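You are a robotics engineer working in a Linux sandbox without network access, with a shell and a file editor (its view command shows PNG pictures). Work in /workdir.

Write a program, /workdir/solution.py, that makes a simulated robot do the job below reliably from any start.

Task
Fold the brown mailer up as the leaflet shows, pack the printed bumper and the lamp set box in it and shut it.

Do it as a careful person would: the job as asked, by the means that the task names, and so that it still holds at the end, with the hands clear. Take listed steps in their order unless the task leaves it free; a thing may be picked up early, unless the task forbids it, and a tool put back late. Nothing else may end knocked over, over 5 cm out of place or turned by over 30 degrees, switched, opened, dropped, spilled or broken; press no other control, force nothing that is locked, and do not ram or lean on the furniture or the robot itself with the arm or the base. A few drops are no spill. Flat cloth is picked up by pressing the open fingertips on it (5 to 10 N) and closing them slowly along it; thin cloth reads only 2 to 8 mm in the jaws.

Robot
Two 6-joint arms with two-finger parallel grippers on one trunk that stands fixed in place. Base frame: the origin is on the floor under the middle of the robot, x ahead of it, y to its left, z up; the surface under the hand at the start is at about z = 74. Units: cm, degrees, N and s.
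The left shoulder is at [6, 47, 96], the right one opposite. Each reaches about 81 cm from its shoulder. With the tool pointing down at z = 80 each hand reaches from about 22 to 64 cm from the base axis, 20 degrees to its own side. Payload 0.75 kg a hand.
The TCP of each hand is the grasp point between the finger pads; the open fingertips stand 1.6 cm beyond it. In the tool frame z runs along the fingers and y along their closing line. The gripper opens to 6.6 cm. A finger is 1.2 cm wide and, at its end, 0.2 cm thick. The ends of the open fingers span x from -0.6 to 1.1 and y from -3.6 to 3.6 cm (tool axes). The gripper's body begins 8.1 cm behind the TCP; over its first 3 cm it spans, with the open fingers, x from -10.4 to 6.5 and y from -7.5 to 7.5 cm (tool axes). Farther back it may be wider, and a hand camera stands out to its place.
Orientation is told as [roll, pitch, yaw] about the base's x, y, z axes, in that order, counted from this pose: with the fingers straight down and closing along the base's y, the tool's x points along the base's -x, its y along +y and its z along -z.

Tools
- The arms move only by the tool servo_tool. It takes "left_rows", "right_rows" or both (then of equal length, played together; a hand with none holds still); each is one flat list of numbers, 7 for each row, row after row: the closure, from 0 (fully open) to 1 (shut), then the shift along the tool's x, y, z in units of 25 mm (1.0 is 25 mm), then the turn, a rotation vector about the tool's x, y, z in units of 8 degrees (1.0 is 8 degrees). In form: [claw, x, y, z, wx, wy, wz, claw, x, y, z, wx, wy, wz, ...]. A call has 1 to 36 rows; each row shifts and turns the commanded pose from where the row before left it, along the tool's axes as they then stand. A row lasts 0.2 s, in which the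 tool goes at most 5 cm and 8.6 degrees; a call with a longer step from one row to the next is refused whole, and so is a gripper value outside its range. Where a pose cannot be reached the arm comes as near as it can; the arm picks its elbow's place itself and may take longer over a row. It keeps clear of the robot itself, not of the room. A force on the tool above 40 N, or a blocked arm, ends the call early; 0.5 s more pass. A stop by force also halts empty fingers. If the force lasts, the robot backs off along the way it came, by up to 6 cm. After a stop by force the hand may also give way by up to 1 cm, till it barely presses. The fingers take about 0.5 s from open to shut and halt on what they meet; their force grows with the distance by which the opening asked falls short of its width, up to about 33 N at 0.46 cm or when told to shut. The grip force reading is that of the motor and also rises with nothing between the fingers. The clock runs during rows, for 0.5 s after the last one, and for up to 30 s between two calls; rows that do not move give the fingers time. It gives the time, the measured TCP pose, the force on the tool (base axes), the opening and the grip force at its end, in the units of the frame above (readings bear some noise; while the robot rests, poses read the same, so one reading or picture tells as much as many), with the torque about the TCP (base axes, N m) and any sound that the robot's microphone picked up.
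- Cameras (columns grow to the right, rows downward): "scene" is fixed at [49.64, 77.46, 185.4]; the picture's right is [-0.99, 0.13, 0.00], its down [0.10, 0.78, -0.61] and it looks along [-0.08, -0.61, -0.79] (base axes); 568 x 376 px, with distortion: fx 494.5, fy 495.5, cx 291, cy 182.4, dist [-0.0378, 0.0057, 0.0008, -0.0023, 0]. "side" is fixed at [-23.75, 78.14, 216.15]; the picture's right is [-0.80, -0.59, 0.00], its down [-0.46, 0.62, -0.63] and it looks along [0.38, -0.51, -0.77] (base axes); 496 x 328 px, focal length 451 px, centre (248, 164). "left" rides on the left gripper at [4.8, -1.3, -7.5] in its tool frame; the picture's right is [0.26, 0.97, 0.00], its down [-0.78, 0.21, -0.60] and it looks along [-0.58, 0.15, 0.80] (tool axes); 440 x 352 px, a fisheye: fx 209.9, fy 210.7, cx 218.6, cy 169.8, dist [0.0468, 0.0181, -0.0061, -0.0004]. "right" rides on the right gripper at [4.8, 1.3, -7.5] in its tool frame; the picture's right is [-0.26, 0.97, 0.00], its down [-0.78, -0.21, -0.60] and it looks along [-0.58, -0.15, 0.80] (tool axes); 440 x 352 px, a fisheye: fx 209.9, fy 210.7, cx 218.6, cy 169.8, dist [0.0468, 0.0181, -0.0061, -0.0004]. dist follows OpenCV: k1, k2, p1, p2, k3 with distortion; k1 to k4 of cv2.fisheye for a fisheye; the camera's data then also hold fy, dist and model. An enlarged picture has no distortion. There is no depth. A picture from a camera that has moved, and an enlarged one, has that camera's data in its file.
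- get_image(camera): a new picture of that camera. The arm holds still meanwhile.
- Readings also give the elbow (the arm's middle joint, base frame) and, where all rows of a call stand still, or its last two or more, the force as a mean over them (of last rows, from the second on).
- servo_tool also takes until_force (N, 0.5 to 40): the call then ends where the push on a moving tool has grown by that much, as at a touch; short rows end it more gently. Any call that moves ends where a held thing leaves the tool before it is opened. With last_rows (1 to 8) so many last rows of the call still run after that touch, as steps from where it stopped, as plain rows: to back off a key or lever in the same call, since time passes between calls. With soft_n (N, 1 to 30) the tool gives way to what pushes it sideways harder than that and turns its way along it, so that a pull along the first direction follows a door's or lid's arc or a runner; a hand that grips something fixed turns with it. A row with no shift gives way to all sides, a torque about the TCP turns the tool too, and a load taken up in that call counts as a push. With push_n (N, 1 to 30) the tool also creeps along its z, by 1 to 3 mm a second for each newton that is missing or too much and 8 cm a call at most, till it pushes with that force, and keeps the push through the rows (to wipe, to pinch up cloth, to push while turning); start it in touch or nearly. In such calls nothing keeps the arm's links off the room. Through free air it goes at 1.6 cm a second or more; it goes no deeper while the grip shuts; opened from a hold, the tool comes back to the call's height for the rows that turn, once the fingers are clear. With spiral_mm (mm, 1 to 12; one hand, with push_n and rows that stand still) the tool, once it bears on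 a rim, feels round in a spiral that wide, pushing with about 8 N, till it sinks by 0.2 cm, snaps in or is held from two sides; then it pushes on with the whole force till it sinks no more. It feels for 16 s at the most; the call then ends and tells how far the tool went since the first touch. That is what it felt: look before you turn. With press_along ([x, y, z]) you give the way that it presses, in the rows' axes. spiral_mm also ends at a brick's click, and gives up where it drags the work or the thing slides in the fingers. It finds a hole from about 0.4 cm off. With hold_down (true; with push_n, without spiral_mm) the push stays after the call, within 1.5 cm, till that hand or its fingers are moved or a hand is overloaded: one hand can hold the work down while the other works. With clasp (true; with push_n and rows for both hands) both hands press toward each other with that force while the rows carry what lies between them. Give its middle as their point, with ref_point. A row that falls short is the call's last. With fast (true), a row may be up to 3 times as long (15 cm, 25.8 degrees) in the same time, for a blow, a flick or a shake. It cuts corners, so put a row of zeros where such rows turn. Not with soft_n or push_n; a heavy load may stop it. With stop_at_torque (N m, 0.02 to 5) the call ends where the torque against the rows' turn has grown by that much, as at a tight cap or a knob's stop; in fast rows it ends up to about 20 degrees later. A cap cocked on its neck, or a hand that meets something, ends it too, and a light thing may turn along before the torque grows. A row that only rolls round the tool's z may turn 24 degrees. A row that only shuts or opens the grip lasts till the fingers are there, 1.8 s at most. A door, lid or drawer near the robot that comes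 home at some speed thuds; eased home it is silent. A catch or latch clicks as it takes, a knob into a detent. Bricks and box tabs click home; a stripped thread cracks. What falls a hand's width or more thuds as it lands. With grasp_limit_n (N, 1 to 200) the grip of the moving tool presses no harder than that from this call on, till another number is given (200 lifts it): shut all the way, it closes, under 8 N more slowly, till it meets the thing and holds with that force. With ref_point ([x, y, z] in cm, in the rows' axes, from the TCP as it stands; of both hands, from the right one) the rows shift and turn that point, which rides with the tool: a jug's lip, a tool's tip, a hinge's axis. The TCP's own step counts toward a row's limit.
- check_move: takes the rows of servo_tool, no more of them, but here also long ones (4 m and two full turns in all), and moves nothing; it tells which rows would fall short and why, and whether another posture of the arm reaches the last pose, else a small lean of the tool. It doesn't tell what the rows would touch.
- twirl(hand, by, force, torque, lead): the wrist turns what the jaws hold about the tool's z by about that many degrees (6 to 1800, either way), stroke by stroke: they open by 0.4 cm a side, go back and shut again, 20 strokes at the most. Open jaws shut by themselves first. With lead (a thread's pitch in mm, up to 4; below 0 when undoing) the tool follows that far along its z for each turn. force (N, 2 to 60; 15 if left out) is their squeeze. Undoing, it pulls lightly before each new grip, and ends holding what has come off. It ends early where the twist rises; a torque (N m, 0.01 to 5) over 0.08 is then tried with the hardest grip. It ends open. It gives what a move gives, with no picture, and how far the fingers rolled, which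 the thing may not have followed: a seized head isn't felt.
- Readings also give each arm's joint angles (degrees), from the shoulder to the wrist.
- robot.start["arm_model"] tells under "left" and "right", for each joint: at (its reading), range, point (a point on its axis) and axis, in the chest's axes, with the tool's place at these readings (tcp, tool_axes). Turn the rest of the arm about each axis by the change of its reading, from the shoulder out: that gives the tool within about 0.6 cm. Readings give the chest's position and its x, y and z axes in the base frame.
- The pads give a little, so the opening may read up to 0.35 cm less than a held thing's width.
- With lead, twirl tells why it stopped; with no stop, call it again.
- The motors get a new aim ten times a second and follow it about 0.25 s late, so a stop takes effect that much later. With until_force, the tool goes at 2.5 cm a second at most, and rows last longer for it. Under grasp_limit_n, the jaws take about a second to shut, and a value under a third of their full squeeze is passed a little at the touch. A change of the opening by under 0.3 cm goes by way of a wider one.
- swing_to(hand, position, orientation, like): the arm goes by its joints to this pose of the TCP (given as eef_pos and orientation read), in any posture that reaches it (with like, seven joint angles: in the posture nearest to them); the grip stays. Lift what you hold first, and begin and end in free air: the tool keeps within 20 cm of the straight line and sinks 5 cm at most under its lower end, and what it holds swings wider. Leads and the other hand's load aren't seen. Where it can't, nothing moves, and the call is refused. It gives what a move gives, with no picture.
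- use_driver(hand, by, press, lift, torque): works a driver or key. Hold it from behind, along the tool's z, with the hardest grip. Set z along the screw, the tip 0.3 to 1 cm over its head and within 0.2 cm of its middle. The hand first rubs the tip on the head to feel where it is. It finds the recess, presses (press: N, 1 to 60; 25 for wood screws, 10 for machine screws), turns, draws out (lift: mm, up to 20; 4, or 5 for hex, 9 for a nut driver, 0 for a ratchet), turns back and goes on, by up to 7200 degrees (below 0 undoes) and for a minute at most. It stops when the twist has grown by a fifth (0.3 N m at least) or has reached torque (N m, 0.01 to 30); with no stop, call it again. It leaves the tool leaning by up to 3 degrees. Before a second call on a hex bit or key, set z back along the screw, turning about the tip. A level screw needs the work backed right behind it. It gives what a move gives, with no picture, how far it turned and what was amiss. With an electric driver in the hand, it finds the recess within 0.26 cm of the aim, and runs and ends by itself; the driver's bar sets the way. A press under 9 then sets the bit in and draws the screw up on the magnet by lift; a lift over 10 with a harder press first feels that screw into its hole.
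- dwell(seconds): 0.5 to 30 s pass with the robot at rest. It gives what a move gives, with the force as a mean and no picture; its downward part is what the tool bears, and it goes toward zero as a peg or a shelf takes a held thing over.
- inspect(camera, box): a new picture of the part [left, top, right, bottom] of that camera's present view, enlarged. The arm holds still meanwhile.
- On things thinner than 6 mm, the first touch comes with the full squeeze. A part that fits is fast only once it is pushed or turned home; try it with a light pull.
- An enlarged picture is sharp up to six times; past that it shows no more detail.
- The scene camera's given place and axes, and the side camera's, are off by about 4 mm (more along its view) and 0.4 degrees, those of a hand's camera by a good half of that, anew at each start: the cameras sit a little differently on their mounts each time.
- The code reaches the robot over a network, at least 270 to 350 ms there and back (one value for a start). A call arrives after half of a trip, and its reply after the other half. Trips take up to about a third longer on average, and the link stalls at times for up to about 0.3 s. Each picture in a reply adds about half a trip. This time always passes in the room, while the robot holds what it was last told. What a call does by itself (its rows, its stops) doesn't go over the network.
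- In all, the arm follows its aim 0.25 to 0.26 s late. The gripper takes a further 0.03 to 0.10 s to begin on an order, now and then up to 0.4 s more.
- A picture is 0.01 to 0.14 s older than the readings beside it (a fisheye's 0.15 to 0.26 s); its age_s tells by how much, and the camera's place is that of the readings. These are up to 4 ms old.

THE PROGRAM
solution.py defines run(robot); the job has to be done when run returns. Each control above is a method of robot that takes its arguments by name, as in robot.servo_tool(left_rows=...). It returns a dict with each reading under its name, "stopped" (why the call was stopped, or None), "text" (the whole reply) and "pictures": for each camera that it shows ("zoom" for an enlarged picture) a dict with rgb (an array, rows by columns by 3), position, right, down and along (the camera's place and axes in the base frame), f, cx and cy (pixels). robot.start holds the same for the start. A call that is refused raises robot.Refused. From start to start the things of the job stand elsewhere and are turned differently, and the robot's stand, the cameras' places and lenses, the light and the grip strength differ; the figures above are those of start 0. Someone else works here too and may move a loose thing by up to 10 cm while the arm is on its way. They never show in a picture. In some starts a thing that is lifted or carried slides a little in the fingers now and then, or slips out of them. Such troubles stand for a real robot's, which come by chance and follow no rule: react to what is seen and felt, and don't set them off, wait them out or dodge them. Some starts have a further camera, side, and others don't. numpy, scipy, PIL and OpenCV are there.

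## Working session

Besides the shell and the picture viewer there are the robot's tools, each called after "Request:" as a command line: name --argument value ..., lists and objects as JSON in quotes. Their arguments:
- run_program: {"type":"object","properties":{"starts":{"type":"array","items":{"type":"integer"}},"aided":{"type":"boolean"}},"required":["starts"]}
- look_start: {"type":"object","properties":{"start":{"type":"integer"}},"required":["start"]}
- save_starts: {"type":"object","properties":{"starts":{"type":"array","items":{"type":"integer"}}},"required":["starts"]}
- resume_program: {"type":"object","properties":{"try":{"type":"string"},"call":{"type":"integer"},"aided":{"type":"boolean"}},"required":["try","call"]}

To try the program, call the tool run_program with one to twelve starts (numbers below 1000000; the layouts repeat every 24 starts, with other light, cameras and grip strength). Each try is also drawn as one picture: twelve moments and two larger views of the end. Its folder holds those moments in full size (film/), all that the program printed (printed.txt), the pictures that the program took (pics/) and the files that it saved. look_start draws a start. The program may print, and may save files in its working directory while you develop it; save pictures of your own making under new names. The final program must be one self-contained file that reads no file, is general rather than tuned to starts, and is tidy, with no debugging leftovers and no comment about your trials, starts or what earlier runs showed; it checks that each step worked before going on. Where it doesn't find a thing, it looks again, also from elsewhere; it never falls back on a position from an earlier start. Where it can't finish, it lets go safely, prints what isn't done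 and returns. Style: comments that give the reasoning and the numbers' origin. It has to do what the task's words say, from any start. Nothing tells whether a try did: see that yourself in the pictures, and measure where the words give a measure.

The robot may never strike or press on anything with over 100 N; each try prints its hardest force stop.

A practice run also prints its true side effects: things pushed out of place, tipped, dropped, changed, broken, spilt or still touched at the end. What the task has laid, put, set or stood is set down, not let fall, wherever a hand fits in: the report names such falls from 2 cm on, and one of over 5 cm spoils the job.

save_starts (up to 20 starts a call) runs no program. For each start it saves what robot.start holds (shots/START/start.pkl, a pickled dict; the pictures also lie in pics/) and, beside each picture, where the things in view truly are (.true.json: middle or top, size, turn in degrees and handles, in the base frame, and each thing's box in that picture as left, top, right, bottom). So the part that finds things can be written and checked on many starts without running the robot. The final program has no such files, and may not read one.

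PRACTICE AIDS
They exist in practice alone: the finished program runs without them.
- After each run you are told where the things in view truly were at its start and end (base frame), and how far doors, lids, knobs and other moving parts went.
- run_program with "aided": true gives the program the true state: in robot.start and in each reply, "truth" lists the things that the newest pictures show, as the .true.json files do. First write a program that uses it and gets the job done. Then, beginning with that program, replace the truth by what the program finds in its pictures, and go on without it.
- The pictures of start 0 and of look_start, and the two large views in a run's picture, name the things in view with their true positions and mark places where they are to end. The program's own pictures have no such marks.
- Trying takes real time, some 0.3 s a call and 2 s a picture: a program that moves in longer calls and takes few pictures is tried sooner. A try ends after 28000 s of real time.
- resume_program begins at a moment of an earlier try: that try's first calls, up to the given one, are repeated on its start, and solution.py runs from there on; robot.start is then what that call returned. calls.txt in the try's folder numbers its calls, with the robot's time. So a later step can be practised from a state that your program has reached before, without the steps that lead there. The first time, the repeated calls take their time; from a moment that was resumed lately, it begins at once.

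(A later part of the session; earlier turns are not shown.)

```bash
cd /workdir && wc -l src/*.py dev/*.py && cat mk.sh res.sh show.sh
```

```text
  186 src/a_core.py
  188 src/b_see.py
  279 src/c_fold.py
  100 src/d_shut.py
   47 dev/bot.py
   21 dev/cal.py
   28 dev/cal2.py
   19 dev/cal3.py
  114 dev/devlib.py
   23 dev/e1.py
   17 dev/e2.py
   14 dev/e3.py
   11 dev/f0.py
   33 dev/f1.py
   25 dev/f2.py
   27 dev/f3.py
   12 dev/f4.py
   16 dev/f5.py
   36 dev/f6.py
   44 dev/g.py
   33 dev/h.py
   20 dev/i.py
   33 dev/idk.py
   24 dev/j.py
   18 dev/kin.py
  124 dev/lib.py
   33 dev/mock.py
   14 dev/mont.py
   16 dev/opt.py
   37 dev/p1.py
   40 dev/p2.py
   13 dev/r1.py
    5 dev/r2.py
    6 dev/r3.py
   13 dev/rect.py
   12 dev/rest.py
   16 dev/top.py
 1697 total
cat src/a_core.py src/b_see.py src/c_fold.py src/d_shut.py dev/devlib.py dev/bot.py "$@" > solution.py
# res.sh run mark script
python3 -c "
import base64;print('BLOB=%r'%base64.b64encode(open('runs/$1/$2.pkl','rb').read()).decode())" > /tmp/blob.py
sh mk.sh /tmp/blob.py dev/rest.py $3; python3 dev/mock.py
# show.sh run from to
sed -n "/$2/,/$3/p" runs/$1/log.txt | grep -vE "seek|touch|TEXT|STOP" | sed -E 's/ F-?[0-9]+,-?[0-9]+,-?[0-9]+//; s/!!.*//' | cut -c1-120
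```

```bash
cd /workdir && cat src/a_core.py
```

```text
import numpy as np
import cv2
from scipy.spatial.transform import Rotation as Rot

SIDE = {'left': 1, 'right': -1}
OTHER = {'left': 'right', 'right': 'left'}
TABLE = 74.0
OPEN = 6.6
DOWN = np.diag([-1., 1., -1.])
TIP = np.array([0.25, 0., 1.6])
UPPER, FORE, HAND = 30.59, 30.0, 19.97
PLAY = np.array([0.22, 1.15, 0.5, 0.3, 0.35, 0.3])
SAG = np.array([0., -0.2, 0., 0., 0., 0.])


def rot(axes, angles):
    return Rot.from_euler(axes, angles, degrees=True).as_matrix()


def unit(v):
    return np.asarray(v, float) / np.linalg.norm(v)


def angle_of(R):
    return np.degrees(Rot.from_matrix(R).magnitude())


def wrap(deg):
    return (deg + 180) % 360 - 180


def polar(r, deg):
    return r * np.cos(np.radians(deg)), r * np.sin(np.radians(deg))


def ik(hand, tip, R):
    s = SIDE[hand]
    w = tip - R @ TIP - HAND * R[:, 2] - [6., 47. * s, 96.]
    azimuth, far = np.arctan2(w[1], w[0]), np.linalg.norm(w)
    d = min(far, UPPER + FORE - 1e-3)
    line = np.arctan2(np.hypot(w[0], w[1]), w[2])
    upper = line - np.arccos((UPPER**2 + d**2 - FORE**2) / (2 * UPPER * d))
    fore = line + np.arccos((FORE**2 + d**2 - UPPER**2) / (2 * FORE * d))
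    wrist = Rot.from_matrix(Rot.from_euler('ZY', [azimuth, fore]).as_matrix().T @ R).as_euler('ZYZ', degrees=True)
    shoulder = np.degrees(upper) - 11.31
    return np.array([-s * np.degrees(azimuth), shoulder, np.degrees(fore) - shoulder, -s * wrist[0], wrist[1], -s * wrist[2]]), far


def fk(hand, q):
    s = SIDE[hand]
    azimuth, upper, fore = np.radians([-s * q[0], q[1] + 11.31, q[1] + q[2]])
    out = UPPER * np.sin(upper) + FORE * np.sin(fore)
    wrist = np.array([6 + out * np.cos(azimuth), 47 * s + out * np.sin(azimuth), 96 + UPPER * np.cos(upper) + FORE * np.cos(fore)])
    R = Rot.from_euler('ZY', [azimuth, fore]).as_matrix() @ rot('ZYZ', [-s * q[3], q[4], -s * q[5]])
    return wrist + HAND * R[:, 2] + R @ TIP, R


def attitude(hand, heading, back, out, roll):
    s = SIDE[hand]
    return rot('ZYX', [heading, back, -s * out]) @ rot('Z', s * roll) @ DOWN


def P(x, y, z, back=0., out=0., roll=0., gap=OPEN, jaw=0):
    """Way point in the mailer's frame, written for the left hand (the right one mirrors y)."""
    return np.array([x, y, z, back, out, roll, gap, jaw], float)


class Arms:
    def __init__(self, robot):
        self.robot, self.reply, self.clicks = robot, robot.start, 0
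        self.origin, self.heading = np.array([35., 0., TABLE]), 0.
        self.goal, self.sent, self.slack, self.error = {}, {}, {}, {}
        for hand in SIDE:
            self.goal[hand] = np.r_[np.zeros(7), self.reply[hand + '_width']]
            self.error[hand] = np.zeros(15)
            self.restart(hand)

    def call(self, name, **args):
        reply = getattr(self.robot, name)(**args)
        if 'left_eef_pos' in reply:
            self.reply = reply
        self.clicks += 'click' in reply['text']
        return reply

    def raw(self, hand):
        R = rot('xyz', self.reply[hand + '_orientation']) @ DOWN
        return np.array(self.reply[hand + '_eef_pos']) + R @ TIP, R

    def read(self, hand):
        (tip, R), error = self.raw(hand), self.error[hand]
        q = ik(hand, tip, R)[0]
        (p0, R0), (p1, R1) = fk(hand, q), fk(hand, q + error[:6])
        return tip + p1 - p0 + error[6:9], R1 @ R0.T @ R

    def restart(self, hand):
        self.sent[hand], (tip, R) = self.raw(hand), self.read(hand)
        s, g = SIDE[hand], self.goal[hand]
        back, out, roll = Rot.from_matrix(rot('Z', -g[3]) @ R @ DOWN).as_euler('YXZ', degrees=True)
        self.goal[hand] = np.r_[tip, g[3], back, -s * out, (s * roll - g[6] + 180) % 360 - 180 + g[6], g[7]]
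        self.slack[hand] = np.zeros(6)

    def world(self, p):
        return self.origin + rot('Z', self.heading) @ np.asarray(p, float)

    def local(self, p):
        return rot('Z', -self.heading) @ (np.asarray(p, float) - self.origin)

    def resolve(self, hand, p, frame=None):
        s, (origin, heading) = SIDE[hand], frame or (self.origin, self.heading)
        R = attitude(hand, heading, *p[3:6])
        tip = origin + rot('Z', heading) @ [p[0], s * p[1], p[2]] - s * p[7] * p[6] / 2 * R[:, 1]
        return np.r_[tip, heading, p[3:7]]

    def pose(self, hand, g):
        return g[:3], attitude(hand, *g[3:7])

    def move(self, paths, speed=12., turn=40., frame=None, **options):
        legs = max(len(p) for p in paths.values())
        steps = {h: [] for h in paths}
        at = {h: self.goal[h] for h in paths}
        for i in range(legs):
            to = {h: self.resolve(h, p[min(i, len(p) - 1)], frame) for h, p in paths.items()}
            n = int(np.ceil(max(max(np.linalg.norm((to[h] - at[h])[:3]) / speed, np.linalg.norm((to[h] - at[h])[3:7]) / turn,
                                    abs(to[h][7] - at[h][7]) / 10, 0.2) for h in paths) / 0.2 - 1e-6))
            for h in paths:
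                steps[h] += [at[h] + (to[h] - at[h]) * (j + 1) / n for j in range(n)]
            at = to
        return self.follow(steps, **options)

    def go(self, hand, path, *pace, **options):
        return self.move({hand: path}, *pace, **options)

    def both(self, path, *pace, **options):
        return self.move({hand: path for hand in SIDE}, *pace, **options)

    def lag(self, hand):
        return rot('Z', -self.heading) @ (self.read(hand)[0] - self.goal[hand][:3]) * [1, SIDE[hand], 1]

    def width(self, hand):
        return self.reply[hand + '_width']

    def follow(self, steps, **options):
        rows = {h: [] for h in steps}
        joints = {h: ik(h, self.goal[h][:3] - self.error[h][6:9], self.pose(h, self.goal[h])[1])[0] for h in steps}
        for i in range(len(next(iter(steps.values())))):
            aim = {}
            for h in steps:
                tip, R = self.pose(h, steps[h][i])
                q = ik(h, tip - self.error[h][6:9], R)[0]
                self.slack[h] = np.clip(self.slack[h] + (q - joints[h]) / 0.08, -1, 1)
                joints[h], aim[h] = q, fk(h, q - self.error[h][:6] + self.slack[h] * PLAY + SAG)
            n = int(np.ceil(max(max(np.linalg.norm(aim[h][0] - self.sent[h][0]) / 4.6, angle_of(self.sent[h][1].T @ aim[h][1]) / 8.4, 1) for h in steps)))
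            for h in steps:
                (p0, R0), (p1, R1) = self.sent[h], aim[h]
                twist = Rot.from_matrix(R0.T @ R1).as_rotvec() / n
                for j in range(1, n + 1):
                    p, R = self.sent[h]
                    pn, Rn = p0 + (p1 - p0) * j / n, R0 @ Rot.from_rotvec(twist * j).as_matrix()
                    shift = R.T @ (pn - Rn @ TIP - p + R @ TIP)
                    rows[h].append([float(np.clip(1 - steps[h][i][7] / OPEN, 0, 1)), *(shift / 2.5), *(np.degrees(twist) / 8)])
                    self.sent[h] = pn, Rn
                self.goal[h] = steps[h][i]
        for i in range(0, len(next(iter(rows.values()))), 36):
            reply = self.call('servo_tool', **{h + '_rows': [float(v) for row in rows[h][i:i + 36] for v in row] for h in rows}, **options)
            if reply['stopped'] or 'short' in reply['text']:
                for h in SIDE:
                    self.restart(h)
                return False
        return True

    def press(self, hand, newton, rows=8):
        along = self.sent[hand][1].T @ [0., 0., -1.]
        claw = float(np.clip(1 - self.goal[hand][7] / OPEN, 0, 1))
        reply = self.call('servo_tool', **{hand + '_rows': [claw, 0, 0, 0, 0, 0, 0] * rows}, push_n=newton,
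                          press_along=[float(v) for v in along], hold_down=True)
        return not reply['stopped']

    def wait(self, seconds):
        self.call('dwell', seconds=seconds)

    def settle(self, hand):
        """In free air: take the gap between reading and goal as an error in the command last sent."""
        tip, R = self.read(hand)
        goal_tip, goal_R = self.pose(hand, self.goal[hand])
        p, Rs = self.sent[hand]
        self.sent[hand] = p + tip - goal_tip, R @ goal_R.T @ Rs
```

```bash
cd /workdir && cat src/b_see.py
```

```text
# Half of the die line, traced from the flat mailer: X toward the lid, Y to the left, cm from the middle of the base.
EDGES = {
    'front': [[(-10.9, 1.1), (-10.9, 8.5)]],
    'front ear': [[(-10.62, 8.7), (-10.62, 10.75), (-9.07, 13.15), (-5.87, 13.15)]],
    'back ear': [[(5.87, 13.15), (9.07, 13.15), (10.62, 10.75), (10.62, 8.7)]],
    'flap': [[(-5.25, 13.4), (-5.25, 14.7)], [(-4.84, 15.0), (-4.54, 20.85), (-1.0, 20.85)],
             [(1.0, 20.85), (4.54, 20.85), (4.84, 15.0)], [(5.25, 14.7), (5.25, 13.4)]],
    'lid': [[(11.8, 9.4), (12.77, 10.6), (14.16, 11.7), (15.44, 12.52), (18.46, 12.52), (20.1, 7.8)],
            [(21.0, 7.15), (23.66, 7.15), (25.3, 6.5), (25.96, 4.85), (25.96, 0.)]],
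}
CREASES = {
    'base': [[(-5.15, 0.), (-5.15, 8.5)], [(5.15, 0.), (5.15, 8.5)], [(-5.0, 8.82), (-1.4, 8.82)], [(1.4, 8.82), (5.0, 8.82)]],
    'front ear': [[(-10.5, 8.5), (-5.6, 8.5)], [(-5.35, 8.9), (-5.35, 12.8)]],
    'back ear': [[(10.5, 8.5), (5.6, 8.5)], [(5.35, 8.9), (5.35, 12.8)]],
    'flap': [[(-4.8, 14.97), (4.8, 14.97)]],
    'lid': [[(10.93, 0.), (10.93, 7.7)], [(20.9, 0.), (20.9, 7.1)], [(11.4, 7.7), (20.0, 7.7)]],
    'slot': [[(-1.0, 8.13), (1.0, 8.13)]],
}


def pieces(parts=None, length=1.6):
    """The die line cut into short pieces: rows of middle (3), half length vector (3), outward normal (3), is-a-crease."""
    rows = []
    for crease, table in enumerate((EDGES, CREASES)):
        for part, lines in table.items():
            for s in (1, -1):
                if parts is not None and part not in parts and (part, s) not in parts:
                    continue
                for line in lines:
                    for a, b in zip(np.array(line[:-1]), np.array(line[1:])):
                        n = max(1, round(np.linalg.norm(b - a) / length))
                        half, normal = (b - a) / n / 2, unit([a[1] - b[1], b[0] - a[0]])
                        for i in range(n):
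                            middle = a + half * (2 * i + 1)
                            rows.append([middle[0], s * middle[1], 0.3, half[0], s * half[1], 0, normal[0], s * normal[1], 0, crease])
    return np.array(rows)


class View:
    """One picture with its camera; points are in the base frame."""

    def __init__(self, picture):
        self.cam, self.rgb = picture, picture['rgb'].astype(np.float32) + 2
        self.place = np.array(picture['position'], float)
        self.axes = np.c_[picture['right'], picture['down'], picture['along']]
        self.light = np.log(self.rgb.mean(2))
        smooth = cv2.GaussianBlur(self.rgb, (0, 0), 1)
        warm = np.log(smooth[..., 0] / smooth[..., 2])
        # Card and wood are warm in colour, the robot, floor and leaflet are neutral; thin dark cuts survive the opening.
        bright = self.light > np.percentile(self.light, 60)
        other = (warm < 0.45 * np.percentile(warm[bright], 70)) | (self.light < np.percentile(self.light, 90) - 1.7)
        other = cv2.morphologyEx(other.astype(np.uint8), cv2.MORPH_OPEN, np.ones((7, 7), np.uint8))
        self.clear = 1 - cv2.dilate(other, np.ones((7, 7), np.uint8)).astype(np.float32)

    def project(self, points):
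        c, d = self.cam, (points - self.place) @ self.axes
        r = np.hypot(d[..., 0], d[..., 1]) + 1e-9
        k = c.get('dist')
        if c.get('model') == 'fisheye':
            t = np.minimum(np.arctan2(r, d[..., 2]), 1.5)
            x, y = np.moveaxis(d[..., :2], -1, 0) * t * (1 + k[0] * t**2 + k[1] * t**4 + k[2] * t**6 + k[3] * t**8) / r
        else:
            x, y = np.moveaxis(d[..., :2], -1, 0) / np.maximum(d[..., 2], 0.5 * r)
            if k is not None:
                q = x * x + y * y
                g = 1 + k[0] * q + k[1] * q * q
                x, y = x * g + 2 * k[2] * x * y + k[3] * (q + 2 * x * x), y * g + k[2] * (q + 2 * y * y) + 2 * k[3] * x * y
        return np.stack([c['cx'] + c['f'] * x, c['cy'] + c.get('fy', c['f']) * y], -1)

    def sample(self, image, pixels):
        flat = pixels.reshape(len(pixels), -1, 2).astype(np.float32)
        return cv2.remap(image, flat, None, cv2.INTER_LINEAR).reshape(pixels.shape[:-1] + image.shape[2:])

    def shift(self, change, pivot):
        """Turns the camera about the pivot and shifts it."""
        R = Rot.from_rotvec(change[3:]).as_matrix()
        self.place, self.axes = pivot + R @ (self.place - pivot) + change[:3], R @ self.axes

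    def evidence(self, lines, reach):
        """For each piece: how much the picture looks like it at each pixel step across it, and that step's pose derivative."""
        middle, half, normal, crease = lines[:, :3], lines[:, 3:6], lines[:, 6:9], lines[:, 9] > 0
        facing = ((self.place - middle) * normal).sum(1) > 0
        middle = middle - np.outer(facing & ~crease, [0, 0, 0.3])
        at = self.project(middle)
        along = (self.project(middle + half) - self.project(middle - half)) / 2
        across = along[:, ::-1] * [1, -1] / (np.linalg.norm(along, axis=1)[:, None] + 1e-9)
        scale = ((self.project(middle + 0.1 * normal) - at) * across).sum(1) * 10
        across, scale = across * np.sign(scale)[:, None], abs(scale)
        steps = np.arange(-reach - 8, reach + 9.)
        grid = at[:, None, None] + steps[:, None, None] * across[:, None, None] + np.linspace(-0.9, 0.9, 7)[:, None] * along[:, None, None]
        profile, clear = self.sample(self.light, grid).mean(2), self.sample(self.clear, grid).min(2) > 0.99
        index = np.arange(8, len(steps) - 8)
        width = np.where(crease, np.clip(np.round(0.5 * scale), 2, 8), np.clip(np.round(0.1 * scale), 1, 3)).astype(int)[:, None]
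        row = np.arange(len(lines))[:, None]
        inner, here, outer = profile[row, index - width], profile[row, index], profile[row, index + width]
        strength = np.where(crease[:, None], ((inner + outer) / 2 - here - 0.25 * abs(inner - outer)) / 0.05, (outer - inner) / 0.12)
        valid = clear[row, index - width] & clear[row, index + width] & (scale[:, None] > 1.5)
        return np.tanh(strength) * valid, valid, middle, at, across

    def register(self, lines, pivot, doubt):
        """Moves the camera till the lines lie on their images.

        Returns the move (shift, turn about the pivot), its information matrix, and the mean evidence and count of the pieces in sight.
        """
        rng, prior = np.random.default_rng(0), np.linalg.inv(doubt)
        total, cov = np.zeros(6), doubt
        for blur, reach, tries in ((4., 45, 4000), (2.5, 25, 1200), (1.2, 12, 600), (0.6, 8, 400)):
            strength, valid, middle, at, across = self.evidence(lines, reach)
            moves = [np.eye(3)[i] + 0 * middle for i in range(3)] + [np.cross(np.eye(3)[i], middle - pivot) for i in range(3)]
            slope = np.stack([((self.project(middle - 0.002 * m) - at) * across).sum(1) / 0.002 for m in moves], 1)
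            gain = cv2.GaussianBlur(np.maximum(strength, -0.2).astype(np.float32), (0, 1), blur) * max(1, blur / 1.5)
            gain[:, [0, -1]] = 0
            mean, row = np.zeros(6), np.arange(len(lines))
            for _ in range(6):
                # Cross-entropy search: the best few per cent of the drawn moves give the next draw.
                trial = rng.multivariate_normal(mean, cov, tries)
                place = np.clip(np.round(trial @ slope.T).astype(int) + reach, 0, 2 * reach)
                score = gain[row, place].sum(1) - 0.25 * ((total + trial) @ prior * (total + trial)).sum(1)
                best = trial[np.argsort(-score)[:max(25, tries // 60)]]
                mean, cov = best.mean(0), np.cov(best.T) * 1.3 + 1e-12 * np.eye(6)
            self.shift(mean, pivot)
            pivot, total = pivot + mean[:3], total + mean
            seen = valid[:, reach]
            cov = np.linalg.inv(slope[seen].T @ slope[seen] / (max(1, seen.sum()) * (0.6 * blur)**2) + 4 * prior)
        strength, valid = self.evidence(lines, 1)[:2]
        found = slope[strength.max(1) > 0.5]
        return total, found.T @ found / 1.5**2, strength.max(1).sum() / max(1, valid[:, 1].sum()), int(valid[:, 1].sum())


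def placed(lines, origin, heading):
    R = rot('Z', heading)
    return np.c_[lines[:, :3] @ R.T + origin, lines[:, 3:6] @ R.T, lines[:, 6:9] @ R.T, lines[:, 9]]


ARM_DOUBT = np.r_[1, 1, 1, 3, 1.5, 1.5, [0.6] * 3, [0.2] * 3, [0.005] * 3]
SCATTER = np.diag(np.r_[[0.12] * 3, [0.006] * 3]**2)


class Eyes(Arms):
    """Learns the arms' errors and the mailer's pose together (a Kalman filter) from hand camera pictures of the die line."""

    def __init__(self, robot):
        super().__init__(robot)
        self.doubt = np.diag(np.r_[ARM_DOUBT, ARM_DOUBT, 1, 1, 2]**2)
        self.lying = {(part, s) for part in (*EDGES, *CREASES) for s in (1, -1)}
        self.standing = []

    def unsure(self, cm, deg):
        self.doubt[30:, 30:] += np.diag([cm, cm, deg])**2

    def view(self, hand, picture=None):
        view = View(picture or self.call('get_image', camera=hand)['pictures'][hand])
        (raw_tip, raw_R), (tip, R), mount = self.raw(hand), self.read(hand), self.error[hand][9:]
        turn = R @ Rot.from_rotvec(mount[3:]).as_matrix() @ raw_R.T
        view.place, view.axes = tip + turn @ (view.place - raw_tip) + R @ mount[:3], turn @ view.axes
        return view

    def in_sight(self, view):
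        lines = pieces(self.lying)
        ray = self.local(view.place) - lines[:, :3]
        for low, high in self.standing:
            ends = np.sort([(low - lines[:, :3]) / ray, (high - lines[:, :3]) / ray], 0)
            free = np.maximum(ends[0].max(1), 0) > np.minimum(ends[1].min(1), 1)
            lines, ray = lines[free], ray[free]
        return placed(lines, self.origin, self.heading)

    def look(self, hand, picture=None):
        view, (tip, R) = self.view(hand, picture), self.read(hand)
        q, first = ik(hand, tip, R)[0], 15 * (hand == 'right')
        p0, R0 = fk(hand, q)
        H = np.zeros((6, 33))
        for i in range(6):
            p1, R1 = fk(hand, q + 0.1 * np.eye(6)[i])
            H[:, first + i] = 10 * np.r_[p1 - p0, Rot.from_matrix(R1 @ R0.T).as_rotvec()]
        H[:3, first + 6:first + 9], H[:3, first + 9:first + 12], H[3:, first + 12:first + 15] = np.eye(3), R, R
        H[:2, 30:32], H[:, 32] = -np.eye(2), -np.radians(np.r_[np.cross([0, 0, 1], tip - self.origin), 0, 0, 1])
        expected = H @ self.doubt @ H.T + SCATTER
        move, information, quality, count = view.register(self.in_sight(view), tip, 4 * expected)
        self.seen = move, quality, count, view
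        if quality < 0.4 or count < 12:
            return False
        gain = self.doubt @ H.T @ np.linalg.inv(expected + np.linalg.inv(information + 1e-3 * np.linalg.inv(expected)))
        change, self.doubt = gain @ move, self.doubt - gain @ H @ self.doubt
        self.error = {'left': self.error['left'] + change[:15], 'right': self.error['right'] + change[15:30]}
        self.origin, self.heading = self.origin + np.r_[change[30:32], 0], self.heading + change[32]
        return True
```

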